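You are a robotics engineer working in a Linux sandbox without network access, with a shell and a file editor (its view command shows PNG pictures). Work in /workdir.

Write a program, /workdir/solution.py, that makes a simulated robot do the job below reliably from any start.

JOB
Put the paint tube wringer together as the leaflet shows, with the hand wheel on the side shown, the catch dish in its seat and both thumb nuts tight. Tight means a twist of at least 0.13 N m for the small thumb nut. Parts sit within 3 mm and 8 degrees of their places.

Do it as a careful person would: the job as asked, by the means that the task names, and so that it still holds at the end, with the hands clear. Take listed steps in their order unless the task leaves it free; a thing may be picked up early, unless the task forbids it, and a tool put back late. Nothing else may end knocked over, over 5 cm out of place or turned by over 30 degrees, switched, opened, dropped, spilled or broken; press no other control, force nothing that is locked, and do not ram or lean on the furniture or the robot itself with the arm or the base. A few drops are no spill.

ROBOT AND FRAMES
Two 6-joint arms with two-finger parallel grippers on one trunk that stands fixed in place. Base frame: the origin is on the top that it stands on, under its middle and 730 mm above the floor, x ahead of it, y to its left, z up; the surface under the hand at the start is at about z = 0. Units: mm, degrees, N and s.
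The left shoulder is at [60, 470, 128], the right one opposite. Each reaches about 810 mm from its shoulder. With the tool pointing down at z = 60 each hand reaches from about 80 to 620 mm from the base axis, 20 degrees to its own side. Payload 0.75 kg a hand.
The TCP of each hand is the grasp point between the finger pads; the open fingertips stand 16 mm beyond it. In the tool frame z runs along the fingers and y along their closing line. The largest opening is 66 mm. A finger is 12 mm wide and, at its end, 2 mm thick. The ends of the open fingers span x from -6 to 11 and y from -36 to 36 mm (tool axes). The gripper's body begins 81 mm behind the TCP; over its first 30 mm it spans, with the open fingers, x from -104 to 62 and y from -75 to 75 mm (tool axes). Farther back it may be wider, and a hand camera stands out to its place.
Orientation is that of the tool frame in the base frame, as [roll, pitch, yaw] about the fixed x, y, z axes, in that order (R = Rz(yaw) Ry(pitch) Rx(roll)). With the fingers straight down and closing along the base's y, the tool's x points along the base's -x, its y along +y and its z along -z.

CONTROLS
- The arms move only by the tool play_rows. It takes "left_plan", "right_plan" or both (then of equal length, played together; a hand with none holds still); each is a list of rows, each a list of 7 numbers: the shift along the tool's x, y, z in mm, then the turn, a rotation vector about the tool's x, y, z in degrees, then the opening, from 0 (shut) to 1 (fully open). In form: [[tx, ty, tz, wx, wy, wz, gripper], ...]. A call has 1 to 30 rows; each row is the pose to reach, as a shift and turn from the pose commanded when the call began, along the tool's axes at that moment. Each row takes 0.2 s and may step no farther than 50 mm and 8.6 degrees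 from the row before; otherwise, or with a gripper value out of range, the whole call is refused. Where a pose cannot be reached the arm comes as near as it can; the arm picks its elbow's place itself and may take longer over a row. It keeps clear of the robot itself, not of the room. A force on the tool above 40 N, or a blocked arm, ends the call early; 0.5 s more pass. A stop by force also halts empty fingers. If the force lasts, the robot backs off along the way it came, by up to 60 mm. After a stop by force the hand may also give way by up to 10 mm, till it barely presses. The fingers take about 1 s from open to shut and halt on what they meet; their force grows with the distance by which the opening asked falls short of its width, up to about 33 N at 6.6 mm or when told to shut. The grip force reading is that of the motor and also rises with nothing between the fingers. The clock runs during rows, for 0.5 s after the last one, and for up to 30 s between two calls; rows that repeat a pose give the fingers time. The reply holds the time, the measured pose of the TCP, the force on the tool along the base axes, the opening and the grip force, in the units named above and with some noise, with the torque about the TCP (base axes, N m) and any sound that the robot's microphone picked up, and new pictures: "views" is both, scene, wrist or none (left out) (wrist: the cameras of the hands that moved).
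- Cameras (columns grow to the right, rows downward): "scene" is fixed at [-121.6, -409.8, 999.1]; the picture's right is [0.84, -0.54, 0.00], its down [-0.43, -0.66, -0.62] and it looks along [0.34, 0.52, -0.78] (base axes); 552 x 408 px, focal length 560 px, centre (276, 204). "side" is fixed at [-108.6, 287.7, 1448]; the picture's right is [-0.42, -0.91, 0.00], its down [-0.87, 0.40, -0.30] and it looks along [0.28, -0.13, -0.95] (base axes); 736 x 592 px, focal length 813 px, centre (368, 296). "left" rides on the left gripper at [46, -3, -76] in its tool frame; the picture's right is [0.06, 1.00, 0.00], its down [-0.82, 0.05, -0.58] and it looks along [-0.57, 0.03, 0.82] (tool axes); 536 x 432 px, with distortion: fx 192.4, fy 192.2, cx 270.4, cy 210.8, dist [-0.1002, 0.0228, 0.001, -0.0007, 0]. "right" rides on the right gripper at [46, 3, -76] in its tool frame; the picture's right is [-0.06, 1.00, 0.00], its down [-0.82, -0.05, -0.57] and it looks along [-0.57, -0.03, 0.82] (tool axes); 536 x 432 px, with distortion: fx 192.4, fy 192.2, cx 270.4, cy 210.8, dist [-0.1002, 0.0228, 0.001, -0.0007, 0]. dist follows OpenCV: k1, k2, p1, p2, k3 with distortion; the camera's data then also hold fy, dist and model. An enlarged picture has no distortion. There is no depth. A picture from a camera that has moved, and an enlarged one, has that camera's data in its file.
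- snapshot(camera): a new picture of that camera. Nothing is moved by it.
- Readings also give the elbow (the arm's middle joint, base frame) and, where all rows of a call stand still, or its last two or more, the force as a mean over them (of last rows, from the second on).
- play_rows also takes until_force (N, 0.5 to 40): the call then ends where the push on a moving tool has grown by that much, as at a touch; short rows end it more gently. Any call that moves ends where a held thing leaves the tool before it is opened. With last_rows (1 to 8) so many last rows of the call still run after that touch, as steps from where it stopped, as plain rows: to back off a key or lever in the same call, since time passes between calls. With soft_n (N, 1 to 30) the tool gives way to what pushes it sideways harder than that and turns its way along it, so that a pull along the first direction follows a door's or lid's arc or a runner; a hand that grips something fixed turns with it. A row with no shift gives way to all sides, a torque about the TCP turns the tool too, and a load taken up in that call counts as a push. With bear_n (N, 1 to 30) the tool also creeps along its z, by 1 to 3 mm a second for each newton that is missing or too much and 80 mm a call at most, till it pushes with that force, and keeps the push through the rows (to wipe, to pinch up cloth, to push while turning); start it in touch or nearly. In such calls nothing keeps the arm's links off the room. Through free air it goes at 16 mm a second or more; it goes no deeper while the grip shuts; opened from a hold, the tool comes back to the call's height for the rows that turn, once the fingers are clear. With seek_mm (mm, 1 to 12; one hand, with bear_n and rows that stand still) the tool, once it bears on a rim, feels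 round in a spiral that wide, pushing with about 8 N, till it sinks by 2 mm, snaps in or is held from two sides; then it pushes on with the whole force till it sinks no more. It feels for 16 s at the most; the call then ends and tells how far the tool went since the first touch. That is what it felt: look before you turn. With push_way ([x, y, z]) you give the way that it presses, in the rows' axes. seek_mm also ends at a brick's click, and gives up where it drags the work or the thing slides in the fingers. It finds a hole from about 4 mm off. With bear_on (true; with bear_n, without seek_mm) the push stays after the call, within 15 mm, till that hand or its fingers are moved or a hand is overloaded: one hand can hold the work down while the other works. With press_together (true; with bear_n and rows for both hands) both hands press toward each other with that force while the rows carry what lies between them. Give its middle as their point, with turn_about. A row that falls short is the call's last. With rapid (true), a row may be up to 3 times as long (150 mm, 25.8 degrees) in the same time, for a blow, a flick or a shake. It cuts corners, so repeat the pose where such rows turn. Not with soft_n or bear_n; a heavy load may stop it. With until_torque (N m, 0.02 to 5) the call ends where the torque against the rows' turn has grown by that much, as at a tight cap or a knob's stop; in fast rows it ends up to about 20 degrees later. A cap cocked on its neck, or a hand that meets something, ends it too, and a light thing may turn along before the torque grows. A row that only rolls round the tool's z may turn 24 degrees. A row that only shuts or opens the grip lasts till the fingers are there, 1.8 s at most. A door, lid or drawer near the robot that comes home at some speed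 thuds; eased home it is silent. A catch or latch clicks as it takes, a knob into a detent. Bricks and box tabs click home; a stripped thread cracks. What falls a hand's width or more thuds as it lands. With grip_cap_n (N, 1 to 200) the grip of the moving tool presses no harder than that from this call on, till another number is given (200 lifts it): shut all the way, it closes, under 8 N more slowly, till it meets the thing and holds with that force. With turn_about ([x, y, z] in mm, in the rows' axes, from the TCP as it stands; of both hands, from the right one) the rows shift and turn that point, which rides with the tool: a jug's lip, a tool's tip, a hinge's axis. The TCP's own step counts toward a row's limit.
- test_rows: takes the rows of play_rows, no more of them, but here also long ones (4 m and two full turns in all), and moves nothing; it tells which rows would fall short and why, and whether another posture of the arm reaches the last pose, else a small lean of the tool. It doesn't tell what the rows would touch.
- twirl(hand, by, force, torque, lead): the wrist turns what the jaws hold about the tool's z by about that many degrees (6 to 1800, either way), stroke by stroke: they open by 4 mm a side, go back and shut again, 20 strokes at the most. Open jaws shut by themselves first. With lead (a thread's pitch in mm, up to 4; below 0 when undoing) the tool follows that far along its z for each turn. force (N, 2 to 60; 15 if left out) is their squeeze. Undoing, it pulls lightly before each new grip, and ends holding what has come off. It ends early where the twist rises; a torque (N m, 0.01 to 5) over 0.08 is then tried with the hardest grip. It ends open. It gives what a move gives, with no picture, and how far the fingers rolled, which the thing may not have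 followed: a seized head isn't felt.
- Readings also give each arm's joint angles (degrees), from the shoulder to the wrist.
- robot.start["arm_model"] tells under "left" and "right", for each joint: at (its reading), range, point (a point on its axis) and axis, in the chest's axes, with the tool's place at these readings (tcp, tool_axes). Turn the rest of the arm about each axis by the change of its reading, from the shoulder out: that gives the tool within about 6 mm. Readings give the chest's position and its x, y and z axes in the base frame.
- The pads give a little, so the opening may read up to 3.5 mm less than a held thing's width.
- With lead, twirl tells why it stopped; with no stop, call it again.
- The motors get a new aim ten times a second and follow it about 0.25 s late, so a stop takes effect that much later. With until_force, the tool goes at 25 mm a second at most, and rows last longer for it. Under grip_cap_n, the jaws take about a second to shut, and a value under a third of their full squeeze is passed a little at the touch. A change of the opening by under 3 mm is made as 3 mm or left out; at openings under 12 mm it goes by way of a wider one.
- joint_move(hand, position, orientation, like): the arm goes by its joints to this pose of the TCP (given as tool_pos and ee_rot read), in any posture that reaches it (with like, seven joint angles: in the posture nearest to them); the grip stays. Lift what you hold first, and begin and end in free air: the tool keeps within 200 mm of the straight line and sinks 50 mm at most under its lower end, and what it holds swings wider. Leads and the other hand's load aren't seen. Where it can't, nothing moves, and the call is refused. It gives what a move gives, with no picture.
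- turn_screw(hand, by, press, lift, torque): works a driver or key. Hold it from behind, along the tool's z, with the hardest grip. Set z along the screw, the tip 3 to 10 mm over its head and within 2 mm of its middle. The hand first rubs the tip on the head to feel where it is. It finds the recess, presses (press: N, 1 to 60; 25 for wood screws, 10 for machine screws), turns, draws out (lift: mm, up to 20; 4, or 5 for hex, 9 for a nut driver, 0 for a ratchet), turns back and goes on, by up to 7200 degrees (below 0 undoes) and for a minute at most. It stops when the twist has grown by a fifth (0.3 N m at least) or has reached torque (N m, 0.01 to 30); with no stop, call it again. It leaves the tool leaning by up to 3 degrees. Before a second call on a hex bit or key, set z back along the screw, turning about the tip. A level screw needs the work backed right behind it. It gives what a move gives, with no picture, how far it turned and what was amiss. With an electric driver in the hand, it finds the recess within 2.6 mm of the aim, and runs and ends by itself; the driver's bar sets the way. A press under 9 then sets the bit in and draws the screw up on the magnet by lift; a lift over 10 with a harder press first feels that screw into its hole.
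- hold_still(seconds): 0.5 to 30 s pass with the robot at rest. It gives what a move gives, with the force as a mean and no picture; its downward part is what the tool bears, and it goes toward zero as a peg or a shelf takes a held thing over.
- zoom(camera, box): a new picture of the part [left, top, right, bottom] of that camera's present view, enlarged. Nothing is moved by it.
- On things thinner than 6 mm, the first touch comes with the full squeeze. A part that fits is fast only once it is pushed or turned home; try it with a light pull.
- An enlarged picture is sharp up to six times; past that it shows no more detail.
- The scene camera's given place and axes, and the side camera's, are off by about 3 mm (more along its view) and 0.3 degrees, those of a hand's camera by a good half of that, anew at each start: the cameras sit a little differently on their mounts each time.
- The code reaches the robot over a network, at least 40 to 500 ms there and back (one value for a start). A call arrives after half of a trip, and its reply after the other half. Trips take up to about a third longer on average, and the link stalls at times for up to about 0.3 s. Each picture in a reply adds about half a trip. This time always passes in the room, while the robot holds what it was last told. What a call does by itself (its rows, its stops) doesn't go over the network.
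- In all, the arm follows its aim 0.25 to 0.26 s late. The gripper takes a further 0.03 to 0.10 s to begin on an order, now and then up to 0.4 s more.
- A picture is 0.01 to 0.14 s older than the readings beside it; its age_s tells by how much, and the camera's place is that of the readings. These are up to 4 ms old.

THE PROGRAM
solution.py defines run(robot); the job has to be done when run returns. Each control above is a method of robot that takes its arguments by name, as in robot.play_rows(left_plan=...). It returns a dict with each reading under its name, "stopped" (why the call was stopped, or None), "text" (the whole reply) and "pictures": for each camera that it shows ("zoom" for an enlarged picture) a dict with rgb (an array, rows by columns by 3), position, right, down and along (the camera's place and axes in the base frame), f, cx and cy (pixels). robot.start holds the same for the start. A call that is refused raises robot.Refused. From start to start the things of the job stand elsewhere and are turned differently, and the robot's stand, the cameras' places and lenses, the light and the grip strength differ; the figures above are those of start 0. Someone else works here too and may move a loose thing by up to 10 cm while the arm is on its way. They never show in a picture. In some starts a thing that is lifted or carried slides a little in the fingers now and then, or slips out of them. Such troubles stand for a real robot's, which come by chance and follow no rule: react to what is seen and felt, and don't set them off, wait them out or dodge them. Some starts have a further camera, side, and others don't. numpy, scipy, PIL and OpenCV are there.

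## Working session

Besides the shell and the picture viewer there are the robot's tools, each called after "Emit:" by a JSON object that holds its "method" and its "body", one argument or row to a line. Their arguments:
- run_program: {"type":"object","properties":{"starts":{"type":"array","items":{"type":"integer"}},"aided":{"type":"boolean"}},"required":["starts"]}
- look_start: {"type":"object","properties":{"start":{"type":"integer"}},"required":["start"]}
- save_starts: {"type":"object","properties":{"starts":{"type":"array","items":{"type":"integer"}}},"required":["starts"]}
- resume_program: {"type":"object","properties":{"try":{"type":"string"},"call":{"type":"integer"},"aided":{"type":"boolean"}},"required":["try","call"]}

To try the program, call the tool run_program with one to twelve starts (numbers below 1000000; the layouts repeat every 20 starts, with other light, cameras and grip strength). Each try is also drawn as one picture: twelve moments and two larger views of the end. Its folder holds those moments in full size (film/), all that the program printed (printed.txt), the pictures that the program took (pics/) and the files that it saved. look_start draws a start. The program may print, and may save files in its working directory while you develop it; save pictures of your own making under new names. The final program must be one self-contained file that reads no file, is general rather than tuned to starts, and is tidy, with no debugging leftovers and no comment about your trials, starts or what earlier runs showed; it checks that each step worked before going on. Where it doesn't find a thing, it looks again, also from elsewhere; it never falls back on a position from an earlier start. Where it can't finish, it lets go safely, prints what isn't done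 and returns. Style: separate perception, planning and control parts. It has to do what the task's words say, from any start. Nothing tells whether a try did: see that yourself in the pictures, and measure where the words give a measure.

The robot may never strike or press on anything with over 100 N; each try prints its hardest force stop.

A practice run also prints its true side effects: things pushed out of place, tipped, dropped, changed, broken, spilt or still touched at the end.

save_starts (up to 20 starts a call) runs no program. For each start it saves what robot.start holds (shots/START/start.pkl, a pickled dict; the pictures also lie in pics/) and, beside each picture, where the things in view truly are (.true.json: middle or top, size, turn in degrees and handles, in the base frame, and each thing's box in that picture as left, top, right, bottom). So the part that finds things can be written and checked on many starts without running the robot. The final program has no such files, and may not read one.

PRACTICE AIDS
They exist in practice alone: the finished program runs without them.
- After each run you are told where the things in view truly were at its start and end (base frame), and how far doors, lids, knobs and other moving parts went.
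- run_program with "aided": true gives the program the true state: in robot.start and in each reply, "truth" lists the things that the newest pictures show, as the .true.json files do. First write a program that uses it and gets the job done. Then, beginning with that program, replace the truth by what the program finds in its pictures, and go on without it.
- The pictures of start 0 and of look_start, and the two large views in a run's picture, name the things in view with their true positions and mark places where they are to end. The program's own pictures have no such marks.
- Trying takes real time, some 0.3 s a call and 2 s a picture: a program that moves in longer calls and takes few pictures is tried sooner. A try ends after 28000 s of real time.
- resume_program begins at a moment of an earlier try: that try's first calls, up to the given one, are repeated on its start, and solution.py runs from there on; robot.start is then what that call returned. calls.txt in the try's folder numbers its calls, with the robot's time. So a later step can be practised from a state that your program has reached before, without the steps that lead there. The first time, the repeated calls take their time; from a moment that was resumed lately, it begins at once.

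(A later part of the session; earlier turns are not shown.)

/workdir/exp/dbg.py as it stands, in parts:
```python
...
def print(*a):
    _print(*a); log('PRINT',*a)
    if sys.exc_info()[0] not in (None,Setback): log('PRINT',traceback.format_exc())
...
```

Emit:
{"method": "run_program", "body": {
  "starts": [140,141,142,143,144,145,146,147,148,149]
}}

```text
start 140: the program ran to its end; ended at 830 s after 554 calls; force stops 0; side effects: none; picture: runs/034_start140/film.png
truly, at the start (base frame, mm): hand wheel roller middle [236.0, 350.0, 22.0], turned -164.0 degrees; plain roller middle [385.0, 310.0, 30.0], turned -90.0 degrees; bearing block middle [377.0, 485.0, 22.0], turned -106.0 degrees; bearing block middle [225.0, 265.0, 22.0], turned 30.0 degrees; bridge bar middle [385.0, -90.0, 26.0], turned -90.0 degrees; catch dish middle [309.0, -123.0, 21.0], turned -127.0 degrees; small thumb nut middle [262.0, 18.0, 19.0], turned -175.0 degrees; small thumb nut middle [210.0, 81.0, 19.0], turned -129.0 degrees; wringer frame middle [334.0, 105.0, 56.0], turned -90.0 degrees
truly, at the end (base frame, mm): hand wheel roller middle [359.0, 96.0, 36.0], turned -90.0 degrees; plain roller middle [359.0, 105.0, 56.0], turned -90.0 degrees; bearing block middle [360.0, 150.0, 69.0], turned -90.0 degrees; bearing block middle [360.0, 60.0, 69.0], turned 90.0 degrees; bridge bar middle [360.0, 105.0, 84.0], turned -90.0 degrees; catch dish middle [303.0, 105.0, 28.0], turned -77.0 degrees; small thumb nut middle [343.0, 60.0, 95.0], turned 174.0 degrees; small thumb nut middle [376.0, 150.0, 95.0], turned -139.0 degrees; wringer frame middle [334.0, 105.0, 56.0], turned -90.0 degrees; tube wringer board middle [340.0, 105.0, 15.0],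 turned -90.0 degrees
The wringer is together and both nuts are tight.

start 141: the program ran to its end; ended at 1251 s after 735 calls; force stops 0; side effects: none; picture: runs/034_start141/film.png
truly, at the start (base frame, mm): hand wheel roller middle [205.0, 138.0, 25.0], turned 91.0 degrees; plain roller middle [384.0, 160.0, 30.0], turned -90.0 degrees; bearing block middle [455.0, 177.0, 22.0], turned 121.0 degrees; bearing block middle [286.0, 261.0, 22.0], turned -119.0 degrees; bridge bar middle [385.0, -240.0, 26.0], turned -90.0 degrees; catch dish middle [231.0, -336.0, 21.0], turned -171.0 degrees; small thumb nut middle [265.0, -209.0, 19.0], turned -23.0 degrees; small thumb nut middle [238.0, -407.0, 19.0], turned -161.0 degrees; wringer frame middle [334.0, -45.0, 56.0], turned -90.0 degrees; tube wringer board middle [340.0, -45.0, 15.0], turned -90.0 degrees; tube wringer leaflet middle [603.0, -21.0, 133.0], turned -91.0 degrees
truly, at the end (base frame, mm): hand wheel roller middle [358.0, -58.0, 36.0], turned -92.0 degrees; plain roller middle [359.0, -50.0, 56.0], turned -92.0 degrees; bearing block middle [358.0, -95.0, 69.0], turned -92.0 degrees; bearing block middle [361.0, -5.0, 69.0], turned 88.0 degrees; bridge bar middle [358.0, -50.0, 84.0], turned -91.0 degrees; catch dish middle [302.0, -48.0, 28.0], turned 148.0 degrees; small thumb nut middle [376.0, -5.0, 95.0], turned -31.0 degrees; small thumb nut middle [342.0, -94.0, 95.0], turned -150.0 degrees; wringer frame middle [333.0, -49.0, 56.0], turned -92.0 degrees
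The wringer is together and both nuts are tight.

start 142: the program ran to its end; ended at 978 s after 564 calls; force stops 0; side effects: none; picture: runs/034_start142/film.png
truly, at the start (base frame, mm): hand wheel roller middle [187.0, 90.0, 19.0], turned 30.0 degrees; plain roller middle [385.0, 310.0, 30.0], turned -90.0 degrees; bearing block middle [454.0, 345.0, 22.0], turned -179.0 degrees; bearing block middle [204.0, 274.0, 22.0], turned 154.0 degrees; bridge bar middle [385.0, -90.0, 26.0], turned -90.0 degrees; catch dish middle [271.0, -170.0, 21.0], turned 157.0 degrees; small thumb nut middle [202.0, -31.0, 19.0], turned -5.0 degrees; small thumb nut middle [260.0, -301.0, 19.0], turned -101.0 degrees; wringer frame middle [334.0, 105.0, 56.0], turned -90.0 degrees; tube wringer board middle [340.0, 105.0, 15.0], turned -90.0 degrees; tube wringer leaflet middle [606.0, 68.0, 133.0], turned -89.0 degrees
truly, at the end (base frame, mm): hand wheel roller middle [360.0, 97.0, 36.0], turned -90.0 degrees; plain roller middle [360.0, 104.0, 56.0], turned -90.0 degrees; bearing block middle [360.0, 150.0, 69.0], turned -90.0 degrees; bearing block middle [360.0, 59.0, 69.0], turned -90.0 degrees; bridge bar middle [361.0, 104.0, 84.0], turned -90.0 degrees; catch dish middle [303.0, 105.0, 28.0], turned -66.0 degrees; small thumb nut middle [376.0, 150.0, 95.0], turned -11.0 degrees; small thumb nut middle [344.0, 60.0, 95.0], turned 151.0 degrees; wringer frame middle [334.0, 105.0, 56.0], turned -90.0 degrees; tube wringer board middle [340.0, 105.0, 15.0], turned -90.0 degrees
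catch dish: the right arm stopped in row 7 (right hand): the held thing left the tool; the commanded pose is now the measured one
The wringer is together and both nuts are tight.

start 143: the program ran to its end; ended at 1089 s after 651 calls; force stops 0; side effects: none; picture: runs/034_start143/film.png
truly, at the start (base frame, mm): hand wheel roller middle [249.0, 304.0, 25.0], turned -151.0 degrees; plain roller middle [385.0, 260.0, 30.0], turned -90.0 degrees; bearing block middle [423.0, 395.0, 22.0], turned -92.0 degrees; bearing block middle [209.0, 119.0, 22.0], turned -11.0 degrees; bridge bar middle [385.0, -140.0, 26.0], turned -90.0 degrees; catch dish middle [220.0, -180.0, 21.0], turned -165.0 degrees; small thumb nut middle [216.0, -259.0, 19.0], turned 157.0 degrees; small thumb nut middle [306.0, -216.0, 19.0], turned -151.0 degrees; wringer frame middle [334.0, 55.0, 56.0], turned -90.0 degrees; tube wringer board middle [340.0, 55.0, 15.0], turned -90.0 degrees; tube wringer leaflet middle [598.0, 39.0, 133.0], turned -91.0 degrees
truly, at the end (base frame, mm): hand wheel roller middle [354.0, 51.0, 36.0], turned -92.0 degrees; plain roller middle [355.0, 59.0, 56.0], turned -92.0 degrees; bearing block middle [357.0, 104.0, 69.0], turned -92.0 degrees; bearing block middle [353.0, 14.0, 69.0], turned 88.0 degrees; bridge bar middle [355.0, 60.0, 84.0], turned -92.0 degrees; catch dish middle [298.0, 62.0, 28.0], turned 111.0 degrees; small thumb nut middle [337.0, 15.0, 95.0], turned 116.0 degrees; small thumb nut middle [373.0, 104.0, 95.0], turned 70.0 degrees; wringer frame middle [329.0, 61.0, 56.0], turned -92.0 degrees
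The wringer is together and both nuts are tight.

start 144: the program ran to its end; ended at 1274 s after 669 calls; force stops 0; side effects: none; picture: runs/034_start144/film.png
truly, at the start (base frame, mm): hand wheel roller middle [391.0, 362.0, 24.0], turned -99.0 degrees; plain roller middle [385.0, 160.0, 30.0], turned -90.0 degrees; bearing block middle [289.0, 406.0, 11.0], turned 77.0 degrees; bearing block middle [466.0, 259.0, 22.0], turned -168.0 degrees; bridge bar middle [385.0, -240.0, 26.0], turned -90.0 degrees; catch dish middle [203.0, -339.0, 21.0], turned 58.0 degrees; small thumb nut middle [307.0, -434.0, 19.0], turned 60.0 degrees; small thumb nut middle [247.0, -178.0, 19.0], turned -131.0 degrees; wringer frame middle [334.0, -45.0, 56.0], turned -90.0 degrees; tube wringer board middle [340.0, -45.0, 15.0], turned -90.0 degrees; tube wringer leaflet middle [604.0, -65.0, 133.0], turned -92.0 degrees
truly, at the end (base frame, mm): hand wheel roller middle [358.0, -41.0, 36.0], turned -82.0 degrees; plain roller middle [357.0, -32.0, 56.0], turned -82.0 degrees; bearing block middle [350.0, 14.0, 69.0], turned -82.0 degrees; bearing block middle [363.0, -76.0, 69.0], turned -82.0 degrees; bridge bar middle [356.0, -31.0, 84.0], turned -82.0 degrees; catch dish middle [301.0, -38.0, 28.0], turned 26.0 degrees; small thumb nut middle [347.0, -78.0, 95.0], turned 74.0 degrees; small thumb nut middle [366.0, 15.0, 95.0], turned 67.0 degrees
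The wringer is together and both nuts are tight.

start 145: the program ran to its end; ended at 894 s after 605 calls; force stops 0; side effects: none; picture: runs/034_start145/film.png
truly, at the start (base frame, mm): hand wheel roller middle [320.0, 257.0, 25.0], turned -94.0 degrees; plain roller middle [384.0, 310.0, 30.0], turned -90.0 degrees; bearing block middle [252.0, 217.0, 22.0], turned 123.0 degrees; bearing block middle [477.0, 380.0, 22.0], turned -145.0 degrees; bridge bar middle [385.0, -90.0, 26.0], turned -90.0 degrees; catch dish middle [281.0, -49.0, 21.0], turned -105.0 degrees; small thumb nut middle [280.0, -286.0, 19.0], turned -40.0 degrees; small thumb nut middle [296.0, -158.0, 19.0], turned 38.0 degrees; wringer frame middle [334.0, 105.0, 56.0], turned -90.0 degrees; tube wringer board middle [340.0, 105.0, 15.0], turned -90.0 degrees; tube wringer leaflet middle [617.0, 113.0, 133.0], turned -90.0 degrees
truly, at the end (base frame, mm): hand wheel roller middle [357.0, 100.0, 36.0], turned -90.0 degrees; plain roller middle [357.0, 110.0, 56.0], turned -90.0 degrees; bearing block middle [356.0, 65.0, 69.0], turned 90.0 degrees; bearing block middle [356.0, 155.0, 69.0], turned -90.0 degrees; bridge bar middle [356.0, 110.0, 84.0], turned -90.0 degrees; catch dish middle [300.0, 109.0, 28.0], turned -35.0 degrees; small thumb nut middle [340.0, 65.0, 95.0], turned 127.0 degrees; small thumb nut middle [372.0, 155.0, 95.0], turned -107.0 degrees; wringer frame middle [330.0, 110.0, 56.0], turned -90.0 degrees; tube wringer board middle [339.0, 106.0, 15.0], turned -90.0 degrees
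The wringer is together and both nuts are tight.

start 146: the program ran to its end; ended at 1067 s after 644 calls; force stops 0; side effects: none; picture: runs/034_start146/film.png
truly, at the start (base frame, mm): hand wheel roller middle [293.0, 172.0, 25.0], turned -38.0 degrees; plain roller middle [384.0, 260.0, 30.0], turned -90.0 degrees; bearing block middle [393.0, 355.0, 22.0], turned -103.0 degrees; bearing block middle [407.0, 457.0, 22.0], turned -13.0 degrees; bridge bar middle [385.0, -140.0, 26.0], turned -90.0 degrees; catch dish middle [452.0, -311.0, 21.0], turned 175.0 degrees; small thumb nut middle [211.0, -302.0, 19.0], turned -39.0 degrees; small thumb nut middle [449.0, -169.0, 19.0], turned -179.0 degrees; wringer frame middle [334.0, 55.0, 56.0], turned -90.0 degrees; tube wringer board middle [340.0, 55.0, 15.0], turned -90.0 degrees; tube wringer leaflet middle [613.0, 86.0, 133.0], turned -89.0 degrees
truly, at the end (base frame, mm): hand wheel roller middle [356.0, 53.0, 36.0], turned -90.0 degrees; plain roller middle [355.0, 63.0, 56.0], turned -90.0 degrees; bearing block middle [356.0, 18.0, 69.0], turned 90.0 degrees; bearing block middle [355.0, 108.0, 69.0], turned -90.0 degrees; bridge bar middle [356.0, 64.0, 84.0], turned -90.0 degrees; catch dish middle [300.0, 62.0, 28.0], turned 165.0 degrees; small thumb nut middle [340.0, 18.0, 95.0], turned -46.0 degrees; small thumb nut middle [371.0, 108.0, 95.0], turned 44.0 degrees; wringer frame middle [330.0, 63.0, 56.0], turned -90.0 degrees; tube wringer board middle [339.0, 56.0, 15.0], turned -90.0 degrees
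bearing block: the fingers have missed it
The wringer is together and both nuts are tight.

start 147: the program ran to its end; ended at 1881 s after 967 calls; force stops 0; side effects: none; picture: runs/034_start147/film.png
truly, at the start (base frame, mm): hand wheel roller middle [254.0, 131.0, 25.0], turned -44.0 degrees; plain roller middle [385.0, 160.0, 30.0], turned -90.0 degrees; bearing block middle [232.0, 37.0, 22.0], turned 3.0 degrees; bearing block middle [454.0, 285.0, 22.0], turned -66.0 degrees; bridge bar middle [385.0, -240.0, 26.0], turned -90.0 degrees; catch dish middle [211.0, -411.0, 21.0], turned 8.0 degrees; small thumb nut middle [273.0, -415.0, 19.0], turned -8.0 degrees; small thumb nut middle [211.0, -87.0, 19.0], turned -105.0 degrees; wringer frame middle [334.0, -45.0, 56.0], turned -90.0 degrees; tube wringer board middle [340.0, -45.0, 15.0], turned -90.0 degrees; tube wringer leaflet middle [611.0, -112.0, 133.0], turned -90.0 degrees
truly, at the end (base frame, mm): hand wheel roller middle [358.0, -66.0, 36.0], turned -95.0 degrees; plain roller middle [359.0, -57.0, 56.0], turned -95.0 degrees; bearing block middle [355.0, -102.0, 69.0], turned -95.0 degrees; bearing block middle [362.0, -12.0, 69.0], turned -95.0 degrees; bridge bar middle [358.0, -57.0, 84.0], turned -94.0 degrees; catch dish middle [302.0, -52.0, 28.0], turned -18.0 degrees; small thumb nut middle [339.0, -100.0, 95.0], turned -2.0 degrees; small thumb nut middle [378.0, -13.0, 95.0], turned 120.0 degrees; wringer frame middle [333.0, -55.0, 56.0], turned -95.0 degrees
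hand wheel roller: it does not go in
hand wheel roller: the left arm stopped in row 8 (left hand): the held thing left the tool; the commanded pose is now the measured one
plain roller: it is nowhere to be seen
bearing block: the right arm stopped in row 11 (right hand): the held thing left the tool; the commanded pose is now the measured one
catch dish: the catch dish is not where it was
The wringer is together and both nuts are tight.

start 148: the program ran to its end; ended at 1011 s after 657 calls; force stops 0; side effects: none; picture: runs/034_start148/film.png
truly, at the start (base frame, mm): hand wheel roller middle [556.0, 255.0, 13.0], turned -90.0 degrees; plain roller middle [384.0, 160.0, 30.0], turned -90.0 degrees; bearing block middle [308.0, 122.0, 22.0], turned -60.0 degrees; bearing block middle [314.0, 408.0, 10.0], turned 5.0 degrees; bridge bar middle [385.0, -240.0, 26.0], turned -90.0 degrees; catch dish middle [288.0, -144.0, 21.0], turned 72.0 degrees; small thumb nut middle [227.0, -63.0, 19.0], turned 77.0 degrees; small thumb nut middle [419.0, -368.0, 19.0], turned -111.0 degrees; wringer frame middle [334.0, -45.0, 56.0], turned -90.0 degrees; tube wringer board middle [340.0, -45.0, 15.0], turned -90.0 degrees; tube wringer leaflet middle [602.0, -64.0, 133.0], turned -92.0 degrees
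truly, at the end (base frame, mm): hand wheel roller middle [360.0, -55.0, 36.0], turned -90.0 degrees; plain roller middle [359.0, -46.0, 56.0], turned -90.0 degrees; bearing block middle [359.0, -91.0, 69.0], turned 90.0 degrees; bearing block middle [359.0, -1.0, 69.0], turned 90.0 degrees; bridge bar middle [359.0, -46.0, 84.0], turned -90.0 degrees; catch dish middle [302.0, -47.0, 28.0], turned 25.0 degrees; small thumb nut middle [375.0, -1.0, 95.0], turned 37.0 degrees; small thumb nut middle [343.0, -91.0, 95.0], turned -104.0 degrees
bridge bar: the right arm stopped in row 5 (right hand): the held thing left the tool; the commanded pose is now the measured one
The wringer is together and both nuts are tight.

start 149: the program ran to its end; ended at 1052 s after 625 calls; force stops 0; side effects: none; picture: runs/034_start149/film.png
truly, at the start (base frame, mm): hand wheel roller middle [208.0, 138.0, 23.0], turned 39.0 degrees; plain roller middle [385.0, 210.0, 30.0], turned -90.0 degrees; bearing block middle [470.0, 290.0, 22.0], turned -136.0 degrees; bearing block middle [328.0, 255.0, 22.0], turned -17.0 degrees; bridge bar middle [385.0, -190.0, 26.0], turned -90.0 degrees; catch dish middle [271.0, -146.0, 21.0], turned 38.0 degrees; small thumb nut middle [330.0, -319.0, 19.0], turned -105.0 degrees; small thumb nut middle [272.0, -277.0, 19.0], turned 165.0 degrees; wringer frame middle [334.0, 5.0, 56.0], turned -90.0 degrees; tube wringer board middle [340.0, 5.0, 15.0], turned -90.0 degrees; tube wringer leaflet middle [618.0, 16.0, 133.0], turned -90.0 degrees
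truly, at the end (base frame, mm): hand wheel roller middle [359.0, 4.0, 36.0], turned -85.0 degrees; plain roller middle [359.0, 13.0, 56.0], turned -85.0 degrees; bearing block middle [355.0, 58.0, 69.0], turned -85.0 degrees; bearing block middle [363.0, -31.0, 69.0], turned 95.0 degrees; bridge bar middle [359.0, 14.0, 84.0], turned -84.0 degrees; catch dish middle [302.0, 8.0, 28.0], turned -17.0 degrees; small thumb nut middle [347.0, -33.0, 95.0], turned -107.0 degrees; small thumb nut middle [371.0, 59.0, 95.0], turned -54.0 degrees
The wringer is together and both nuts are tight.
```

```bash
cd /workdir && md5sum solution.py && wc -l solution.py && cat src/*.py | md5sum && grep -n -E "open\(|pickle|truth|imwrite|np\.load|np\.save" solution.py | head
```

```text
4a947a6423feecc48cf6bf19fb2123e4  solution.py
2189 solution.py
4a947a6423feecc48cf6bf19fb2123e4  -
```

Emit:
{"method": "run_program", "body": {
  "starts": [150,151,152,153,154,155,156,157,158,159]
}}

```text
start 150: the program ran to its end; ended at 1020 s after 648 calls; force stops 0; side effects: none; picture: runs/035_start150/film.png
truly, at the start (base frame, mm): hand wheel roller middle [223.0, 146.0, 22.0], turned -175.0 degrees; plain roller middle [385.0, 160.0, 30.0], turned -90.0 degrees; bearing block middle [329.0, 203.0, 22.0], turned -159.0 degrees; bearing block middle [214.0, 61.0, 22.0], turned -138.0 degrees; bridge bar middle [385.0, -240.0, 26.0], turned -90.0 degrees; catch dish middle [336.0, -388.0, 21.0], turned 92.0 degrees; small thumb nut middle [213.0, -128.0, 19.0], turned -58.0 degrees; small thumb nut middle [206.0, -358.0, 19.0], turned -29.0 degrees; wringer frame middle [334.0, -45.0, 56.0], turned -90.0 degrees; tube wringer board middle [340.0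, -45.0, 15.0], turned -90.0 degrees; tube wringer leaflet middle [610.0, -111.0, 133.0], turned -88.0 degrees
truly, at the end (base frame, mm): hand wheel roller middle [357.0, -59.0, 36.0], turned -91.0 degrees; plain roller middle [358.0, -50.0, 56.0], turned -91.0 degrees; bearing block middle [358.0, -5.0, 69.0], turned -91.0 degrees; bearing block middle [357.0, -95.0, 69.0], turned 89.0 degrees; bridge bar middle [357.0, -50.0, 84.0], turned -90.0 degrees; catch dish middle [300.0, -50.0, 29.0], turned 72.0 degrees; small thumb nut middle [374.0, -5.0, 95.0], turned -115.0 degrees; small thumb nut middle [341.0, -94.0, 95.0], turned -64.0 degrees; wringer frame middle [331.0, -49.0, 56.0], turned -91.0 degrees
The wringer is together and both nuts are tight.

start 151: the program ran to its end; ended at 1061 s after 662 calls; force stops 0; side effects: none; picture: runs/035_start151/film.png
truly, at the start (base frame, mm): hand wheel roller middle [453.0, 334.0, 25.0], turned -83.0 degrees; plain roller middle [384.0, 160.0, 30.0], turned -90.0 degrees; bearing block middle [345.0, 348.0, 22.0], turned -16.0 degrees; bearing block middle [344.0, 238.0, 22.0], turned -159.0 degrees; bridge bar middle [385.0, -240.0, 26.0], turned -90.0 degrees; catch dish middle [238.0, -406.0, 21.0], turned -24.0 degrees; small thumb nut middle [318.0, -320.0, 19.0], turned -124.0 degrees; small thumb nut middle [236.0, -188.0, 19.0], turned 179.0 degrees; wringer frame middle [334.0, -45.0, 56.0], turned -90.0 degrees; tube wringer board middle [340.0, -45.0, 15.0], turned -90.0 degrees; tube wringer leaflet middle [605.0, -42.0, 133.0], turned -91.0 degrees
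truly, at the end (base frame, mm): hand wheel roller middle [359.0, -44.0, 36.0], turned -84.0 degrees; plain roller middle [358.0, -35.0, 56.0], turned -84.0 degrees; bearing block middle [353.0, 10.0, 69.0], turned -84.0 degrees; bearing block middle [363.0, -80.0, 69.0], turned 96.0 degrees; bridge bar middle [357.0, -35.0, 84.0], turned -83.0 degrees; catch dish middle [302.0, -41.0, 28.0], turned -37.0 degrees; small thumb nut middle [347.0, -81.0, 95.0], turned -121.0 degrees; small thumb nut middle [368.0, 12.0, 95.0], turned 148.0 degrees
The wringer is together and both nuts are tight.

start 152: the program ran to its end; ended at 976 s after 603 calls; force stops 0; side effects: none; picture: runs/035_start152/film.png
truly, at the start (base frame, mm): hand wheel roller middle [231.0, 139.0, 25.0], turned 86.0 degrees; plain roller middle [385.0, 260.0, 30.0], turned -90.0 degrees; bearing block middle [218.0, 260.0, 22.0], turned 137.0 degrees; bearing block middle [324.0, 273.0, 22.0], turned -54.0 degrees; bridge bar middle [385.0, -140.0, 26.0], turned -90.0 degrees; catch dish middle [261.0, -41.0, 21.0], turned -179.0 degrees; small thumb nut middle [191.0, -31.0, 10.0], turned -56.0 degrees; small thumb nut middle [308.0, -346.0, 19.0], turned 46.0 degrees; wringer frame middle [334.0, 55.0, 56.0], turned -90.0 degrees; tube wringer board middle [340.0, 55.0, 15.0], turned -90.0 degrees; tube wringer leaflet middle [607.0, 88.0, 133.0], turned -90.0 degrees
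truly, at the end (base frame, mm): hand wheel roller middle [357.0, 48.0, 36.0], turned -92.0 degrees; plain roller middle [357.0, 55.0, 56.0], turned -92.0 degrees; bearing block middle [357.0, 11.0, 69.0], turned 87.0 degrees; bearing block middle [359.0, 100.0, 69.0], turned -92.0 degrees; bridge bar middle [357.0, 55.0, 84.0], turned -92.0 degrees; catch dish middle [301.0, 57.0, 28.0], turned -110.0 degrees; small thumb nut middle [375.0, 100.0, 95.0], turned -155.0 degrees; small thumb nut middle [341.0, 11.0, 95.0], turned 40.0 degrees; wringer frame middle [332.0, 57.0, 56.0], turned -92.0 degrees
The wringer is together and both nuts are tight.

start 153: the program ran to its end; ended at 919 s after 594 calls; force stops 0; side effects: none; picture: runs/035_start153/film.png
truly, at the start (base frame, mm): hand wheel roller middle [180.0, 352.0, 18.0], turned 2.0 degrees; plain roller middle [384.0, 310.0, 30.0], turned -90.0 degrees; bearing block middle [233.0, 279.0, 22.0], turned -98.0 degrees; bearing block middle [452.0, 388.0, 22.0], turned 116.0 degrees; bridge bar middle [385.0, -90.0, 26.0], turned -90.0 degrees; catch dish middle [216.0, 142.0, 21.0], turned 66.0 degrees; small thumb nut middle [262.0, -145.0, 19.0], turned 12.0 degrees; small thumb nut middle [263.0, -269.0, 19.0], turned 145.0 degrees; wringer frame middle [334.0, 105.0, 56.0], turned -90.0 degrees; tube wringer board middle [340.0, 105.0, 15.0], turned -90.0 degrees; tube wringer leaflet middle [611.0, 84.0, 133.0], turned -89.0 degrees
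truly, at the end (base frame, mm): hand wheel roller middle [360.0, 97.0, 36.0], turned -90.0 degrees; plain roller middle [360.0, 105.0, 56.0], turned -90.0 degrees; bearing block middle [360.0, 60.0, 69.0], turned -90.0 degrees; bearing block middle [360.0, 150.0, 69.0], turned 90.0 degrees; bridge bar middle [359.0, 105.0, 84.0], turned -90.0 degrees; catch dish middle [303.0, 105.0, 28.0], turned 136.0 degrees; small thumb nut middle [376.0, 150.0, 95.0], turned -1.0 degrees; small thumb nut middle [344.0, 60.0, 95.0], turned -77.0 degrees; wringer frame middle [334.0, 105.0, 56.0], turned -90.0 degrees; tube wringer board middle [340.0, 105.0, 15.0], turned -90.0 degrees
The wringer is together and both nuts are tight.

start 154: the program ran to its end; ended at 962 s after 652 calls; force stops 0; side effects: none; picture: runs/035_start154/film.png
truly, at the start (base frame, mm): hand wheel roller middle [427.0, 412.0, 25.0], turned -66.0 degrees; plain roller middle [385.0, 260.0, 30.0], turned -90.0 degrees; bearing block middle [243.0, 179.0, 22.0], turned 53.0 degrees; bearing block middle [316.0, 467.0, 22.0], turned 154.0 degrees; bridge bar middle [385.0, -140.0, 26.0], turned -90.0 degrees; catch dish middle [306.0, -245.0, 21.0], turned 119.0 degrees; small thumb nut middle [399.0, -353.0, 19.0], turned 103.0 degrees; small thumb nut middle [209.0, -176.0, 19.0], turned -142.0 degrees; wringer frame middle [334.0, 55.0, 56.0], turned -90.0 degrees; tube wringer board middle [340.0, 55.0, 15.0], turned -90.0 degrees; tube wringer leaflet middle [609.0, 76.0, 133.0], turned -92.0 degrees
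truly, at the end (base frame, mm): hand wheel roller middle [353.0, 48.0, 36.0], turned -95.0 degrees; plain roller middle [354.0, 58.0, 56.0], turned -95.0 degrees; bearing block middle [349.0, 14.0, 69.0], turned 85.0 degrees; bearing block middle [358.0, 103.0, 69.0], turned 85.0 degrees; bridge bar middle [354.0, 58.0, 84.0], turned -96.0 degrees; catch dish middle [297.0, 63.0, 28.0], turned 104.0 degrees; small thumb nut middle [334.0, 15.0, 95.0], turned 116.0 degrees; small thumb nut middle [374.0, 101.0, 95.0], turned 4.0 degrees; wringer frame middle [328.0, 60.0, 56.0], turned -95.0 degrees
The wringer is together and both nuts are tight.

start 155: the program ran to its end; ended at 1097 s after 585 calls; force stops 0; side effects: none; picture: runs/035_start155/film.png
truly, at the start (base frame, mm): hand wheel roller middle [96.0, 197.0, 13.0], turned 88.0 degrees; plain roller middle [385.0, 360.0, 30.0], turned -90.0 degrees; bearing block middle [311.0, 518.0, 22.0], turned -84.0 degrees; bearing block middle [392.0, 540.0, 22.0], turned -14.0 degrees; bridge bar middle [385.0, -40.0, 26.0], turned -90.0 degrees; catch dish middle [211.0, 283.0, 21.0], turned -39.0 degrees; small thumb nut middle [365.0, -225.0, 19.0], turned 117.0 degrees; small thumb nut middle [241.0, 27.0, 19.0], turned 168.0 degrees; wringer frame middle [334.0, 155.0, 56.0], turned -90.0 degrees; tube wringer board middle [340.0, 155.0, 15.0], turned -90.0 degrees
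truly, at the end (base frame, mm): hand wheel roller middle [360.0, 146.0, 36.0], turned -90.0 degrees; plain roller middle [360.0, 155.0, 56.0], turned -90.0 degrees; bearing block middle [359.0, 109.0, 69.0], turned -90.0 degrees; bearing block middle [360.0, 200.0, 69.0], turned -90.0 degrees; bridge bar middle [360.0, 155.0, 84.0], turned -90.0 degrees; catch dish middle [302.0, 156.0, 28.0], turned 11.0 degrees; small thumb nut middle [344.0, 110.0, 95.0], turned -42.0 degrees; small thumb nut middle [376.0, 200.0, 95.0], turned -180.0 degrees; wringer frame middle [334.0, 155.0, 56.0], turned -90.0 degrees; tube wringer board middle [340.0, 155.0, 15.0], turned -90.0 degrees
The wringer is together and both nuts are tight.

start 156: the program ran to its end; ended at 1071 s after 610 calls; force stops 0; side effects: none; picture: runs/035_start156/film.png
truly, at the start (base frame, mm): hand wheel roller middle [124.0, 270.0, 13.0], turned -130.0 degrees; plain roller middle [385.0, 210.0, 30.0], turned -90.0 degrees; bearing block middle [263.0, 110.0, 22.0], turned -28.0 degrees; bearing block middle [213.0, 67.0, 22.0], turned -131.0 degrees; bridge bar middle [385.0, -190.0, 26.0], turned -90.0 degrees; catch dish middle [365.0, -377.0, 21.0], turned -97.0 degrees; small thumb nut middle [229.0, -275.0, 19.0], turned 51.0 degrees; small thumb nut middle [241.0, -347.0, 19.0], turned -53.0 degrees; wringer frame middle [334.0, 5.0, 56.0], turned -90.0 degrees; tube wringer board middle [340.0, 5.0, 15.0], turned -90.0 degrees; tube wringer leaflet middle [603.0, 40.0, 133.0], turned -93.0 degrees
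truly, at the end (base frame, mm): hand wheel roller middle [361.0, 1.0, 36.0], turned -89.0 degrees; plain roller middle [361.0, 8.0, 56.0], turned -89.0 degrees; bearing block middle [360.0, 53.0, 69.0], turned 91.0 degrees; bearing block middle [362.0, -37.0, 69.0], turned -89.0 degrees; bridge bar middle [360.0, 9.0, 84.0], turned -89.0 degrees; catch dish middle [304.0, 9.0, 28.0], turned -116.0 degrees; small thumb nut middle [376.0, 54.0, 95.0], turned -144.0 degrees; small thumb nut middle [345.0, -37.0, 95.0], turned -70.0 degrees
The wringer is together and both nuts are tight.

start 157: the program ran to its end; ended at 923 s after 562 calls; force stops 0; side effects: none; picture: runs/035_start157/film.png
truly, at the start (base frame, mm): hand wheel roller middle [151.0, 119.0, 16.0], turned 144.0 degrees; plain roller middle [385.0, 360.0, 30.0], turned -90.0 degrees; bearing block middle [307.0, 337.0, 22.0], turned 149.0 degrees; bearing block middle [463.0, 489.0, 22.0], turned 116.0 degrees; bridge bar middle [385.0, -40.0, 26.0], turned -90.0 degrees; catch dish middle [233.0, -160.0, 21.0], turned 103.0 degrees; small thumb nut middle [462.0, -119.0, 19.0], turned 12.0 degrees; small thumb nut middle [219.0, -4.0, 19.0], turned -70.0 degrees; wringer frame middle [334.0, 155.0, 56.0], turned -90.0 degrees; tube wringer board middle [340.0, 155.0, 15.0], turned -90.0 degrees; tube wringer leaflet middle [612.0, 182.0, 133.0], turned -90.0 degrees
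truly, at the end (base frame, mm): hand wheel roller middle [360.0, 147.0, 36.0], turned -90.0 degrees; plain roller middle [360.0, 155.0, 56.0], turned -90.0 degrees; bearing block middle [360.0, 110.0, 69.0], turned 90.0 degrees; bearing block middle [359.0, 200.0, 69.0], turned 90.0 degrees; bridge bar middle [361.0, 154.0, 84.0], turned -90.0 degrees; catch dish middle [304.0, 154.0, 28.0], turned 171.0 degrees; small thumb nut middle [344.0, 110.0, 95.0], turned -179.0 degrees; small thumb nut middle [376.0, 200.0, 95.0], turned -59.0 degrees; wringer frame middle [334.0, 155.0, 56.0], turned -90.0 degrees; tube wringer board middle [340.0, 155.0, 15.0], turned -90.0 degrees; tube wringer leaflet middle [612.0, 182.0, 133.0], turned -90.0 degrees
thumb nut: the thumb nut is not where it was
The wringer is together and both nuts are tight.

start 158: the program ran to its end; ended at 1029 s after 662 calls; force stops 0; side effects: none; picture: runs/035_start158/film.png
truly, at the start (base frame, mm): hand wheel roller middle [130.0, 328.0, 13.0], turned -121.0 degrees; plain roller middle [385.0, 260.0, 30.0], turned -90.0 degrees; bearing block middle [419.0, 404.0, 22.0], turned -121.0 degrees; bearing block middle [299.0, 166.0, 22.0], turned 18.0 degrees; bridge bar middle [385.0, -140.0, 26.0], turned -90.0 degrees; catch dish middle [223.0, -222.0, 21.0], turned 169.0 degrees; small thumb nut middle [292.0, -348.0, 19.0], turned -72.0 degrees; small thumb nut middle [225.0, -39.0, 19.0], turned 62.0 degrees; wringer frame middle [334.0, 55.0, 56.0], turned -90.0 degrees; tube wringer board middle [340.0, 55.0, 15.0], turned -90.0 degrees; tube wringer leaflet middle [602.0, 65.0, 133.0], turned -92.0 degrees
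truly, at the end (base frame, mm): hand wheel roller middle [358.0, 48.0, 36.0], turned -90.0 degrees; plain roller middle [358.0, 58.0, 56.0], turned -90.0 degrees; bearing block middle [359.0, 102.0, 69.0], turned -90.0 degrees; bearing block middle [358.0, 12.0, 69.0], turned 90.0 degrees; bridge bar middle [359.0, 58.0, 84.0], turned -90.0 degrees; catch dish middle [302.0, 58.0, 28.0], turned 148.0 degrees; small thumb nut middle [342.0, 13.0, 95.0], turned -66.0 degrees; small thumb nut middle [374.0, 102.0, 95.0], turned 52.0 degrees; wringer frame middle [332.0, 58.0, 56.0], turned -90.0 degrees
thumb nut: the thumb nut is not where it was
The wringer is together and both nuts are tight.

start 159: the program ran to its end; ended at 1013 s after 603 calls; force stops 0; side effects: none; picture: runs/035_start159/film.png
truly, at the start (base frame, mm): hand wheel roller middle [249.0, 261.0, 25.0], turned 146.0 degrees; plain roller middle [385.0, 260.0, 30.0], turned -90.0 degrees; bearing block middle [235.0, 145.0, 22.0], turned -24.0 degrees; bearing block middle [478.0, 387.0, 22.0], turned -21.0 degrees; bridge bar middle [385.0, -140.0, 26.0], turned -90.0 degrees; catch dish middle [259.0, -163.0, 21.0], turned -22.0 degrees; small thumb nut middle [191.0, -174.0, 10.0], turned 101.0 degrees; small thumb nut middle [340.0, -340.0, 19.0], turned -74.0 degrees; wringer frame middle [334.0, 55.0, 56.0], turned -90.0 degrees; tube wringer board middle [340.0, 55.0, 15.0], turned -90.0 degrees; tube wringer leaflet middle [598.0, 47.0, 133.0], turned -91.0 degrees
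truly, at the end (base frame, mm): hand wheel roller middle [360.0, 45.0, 36.0], turned -91.0 degrees; plain roller middle [360.0, 54.0, 56.0], turned -91.0 degrees; bearing block middle [359.0, 9.0, 69.0], turned -91.0 degrees; bearing block middle [360.0, 99.0, 69.0], turned -91.0 degrees; bridge bar middle [359.0, 55.0, 84.0], turned -91.0 degrees; catch dish middle [303.0, 55.0, 28.0], turned -72.0 degrees; small thumb nut middle [376.0, 100.0, 95.0], turned -72.0 degrees; small thumb nut middle [343.0, 10.0, 95.0], turned -66.0 degrees; wringer frame middle [333.0, 55.0, 56.0], turned -91.0 degrees
bearing block: the bearing block is not where it was
The wringer is together and both nuts are tight.
```

```bash
cd /workdir && md5sum solution.py && ls runs/035_start150 runs/035_start150/film && for s in 150 151 152 153 154 155 156 157 158 159; do echo "== $s"; cat runs/035_start$s/printed.txt | cut -c1-200; grep -i -c -E "thud|left the|slid|slip" runs/035_start$s/calls.txt; done; tail -5 runs/035_start150/calls.txt | cut -c1-300; echo
```

```text
4a947a6423feecc48cf6bf19fb2123e4  solution.py
runs/035_start150:
calls.txt
film
film.png
pics
printed.txt
solution.py

runs/035_start150/film:
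00_0s.png
01_45s.png
02_85s.png
03_132s.png
04_194s.png
05_269s.png
06_332s.png
07_460s.png
08_638s.png
09_787s.png
10_918s.png
11_1020s.png
== 150
The wringer is together and both nuts are tight.
0
== 151
The wringer is together and both nuts are tight.
0
== 152
The wringer is together and both nuts are tight.
0
== 153
The wringer is together and both nuts are tight.
0
== 154
The wringer is together and both nuts are tight.
0
== 155
The wringer is together and both nuts are tight.
0
== 156
The wringer is together and both nuts are tight.
0
== 157
thumb nut: the thumb nut is not where it was
The wringer is together and both nuts are tight.
0
== 158
thumb nut: the thumb nut is not where it was
The wringer is together and both nuts are tight.
0
== 159
bearing block: the bearing block is not where it was
The wringer is together and both nuts are tight.
0
644 1013.8 s play_rows
645 1014.9 s play_rows
646 1015.1 s zoom
647 1015.6 s zoom
648 1020.1 s play_rows
```

```bash
cd /workdir && cat > /tmp/chk.py <<'E'
import numpy as np
# wheel roller, plain roller, block-, block+, bridge, dish, nut-, nut+, frame (x, y, z, turn) or None
D={150:([357,-59,36],[358,-50,56],[357,-95,69],[358,-5,69],[357,-50,84],[300,-50,29],[341,-94,95],[374,-5,95],[331,-49,56,-91]),
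151:([359,-44,36],[358,-35,56],[363,-80,69],[353,10,69],[357,-35,84],[302,-41,28],[347,-81,95],[368,12,95],None),
152:([357,48,36],[357,55,56],[357,11,69],[359,100,69],[357,55,84],[301,57,28],[341,11,95],[375,100,95],[332,57,56,-92]),
153:([360,97,36],[360,105,56],[360,60,69],[360,150,69],[359,105,84],[303,105,28],[344,60,95],[376,150,95],[334,105,56,-90]),
154:([353,48,36],[354,58,56],[349,14,69],[358,103,69],[354,58,84],[297,63,28],[334,15,95],[374,101,95],[328,60,56,-95]),
155:([360,146,36],[360,155,56],[359,109,69],[360,200,69],[360,155,84],[302,156,28],[344,110,95],[376,200,95],[334,155,56,-90]),
156:([361,1,36],[361,8,56],[362,-37,69],[360,53,69],[360,9,84],[304,9,28],[345,-37,95],[376,54,95],None),
157:([360,147,36],[360,155,56],[360,110,69],[359,200,69],[361,154,84],[304,154,28],[344,110,95],[376,200,95],[334,155,56,-90]),
158:([358,48,36],[358,58,56],[358,12,69],[359,102,69],[359,58,84],[302,58,28],[342,13,95],[374,102,95],[332,58,56,-90]),
159:([360,45,36],[360,54,56],[359,9,69],[360,99,69],[359,55,84],[303,55,28],[343,10,95],[376,100,95],[333,55,56,-91])}
print("columns: wheel plain block- block+ bridge dish  (x,y in the frame's axes, from the middle between the studs)")
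for s,v in D.items():
    a,b=np.array(v[6][:2],float),np.array(v[7][:2],float)
    c=(a+b)/2; d=b-a
    t=np.arctan2(d[1],d[0])-np.arctan2(90,32)
    R=np.array([[np.cos(t),np.sin(t)],[-np.sin(t),np.cos(t)]])
    print(s,"turn %.1f"%np.degrees(t),*[np.round(R@(np.array(p[:2])-c),1) for p in v[:6]])
E
python3 /tmp/chk.py
```

```text
columns: wheel plain block- block+ bridge dish  (x,y in the frame's axes, from the middle between the studs)
150 turn -0.8 [-0.4 -9.5] [ 0.5 -0.5] [  0.1 -45.5] [-0.1 44.5] [-0.5 -0.5] [-57.5  -1.3]
151 turn 6.8 [ 0.4 -9.6] [ 0.4 -0.6] [  0.  -45.8] [ 0.8 44.7] [-0.6 -0.4] [-55.9   0.2]
152 turn -1.3 [-0.8 -7.5] [-1.  -0.5] [  0.  -44.5] [-0.  44.5] [-1.  -0.5] [-57.    0.2]
153 turn 0.0 [ 0. -8.] [0. 0.] [  0. -45.] [ 0. 45.] [-1.  0.] [-57.   0.]
154 turn -5.4 [ -0.1 -10. ] [0. 0.] [ -0.9 -44.3] [-0.2 45.2] [0. 0.] [-57.2  -0.4]
155 turn 0.0 [ 0. -9.] [0. 0.] [ -1. -46.] [ 0. 45.] [0. 0.] [-58.   1.]
156 turn 0.8 [ 0.4 -7.5] [ 0.5 -0.5] [  0.9 -45.5] [ 0.1 44.5] [-0.5  0.5] [-56.5   1.3]
157 turn 0.0 [ 0. -8.] [0. 0.] [  0. -45.] [-1. 45.] [ 1. -1.] [-56.  -1.]
158 turn -0.2 [ 0.  -9.5] [-0.   0.5] [  0.2 -45.5] [ 0.8 44.5] [1.  0.5] [-56.    0.3]
159 turn -0.6 [  0.6 -10. ] [ 0.5 -1. ] [ -0. -46.] [ 0.1 44. ] [-0.5 -0. ] [-56.5  -0.6]
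```

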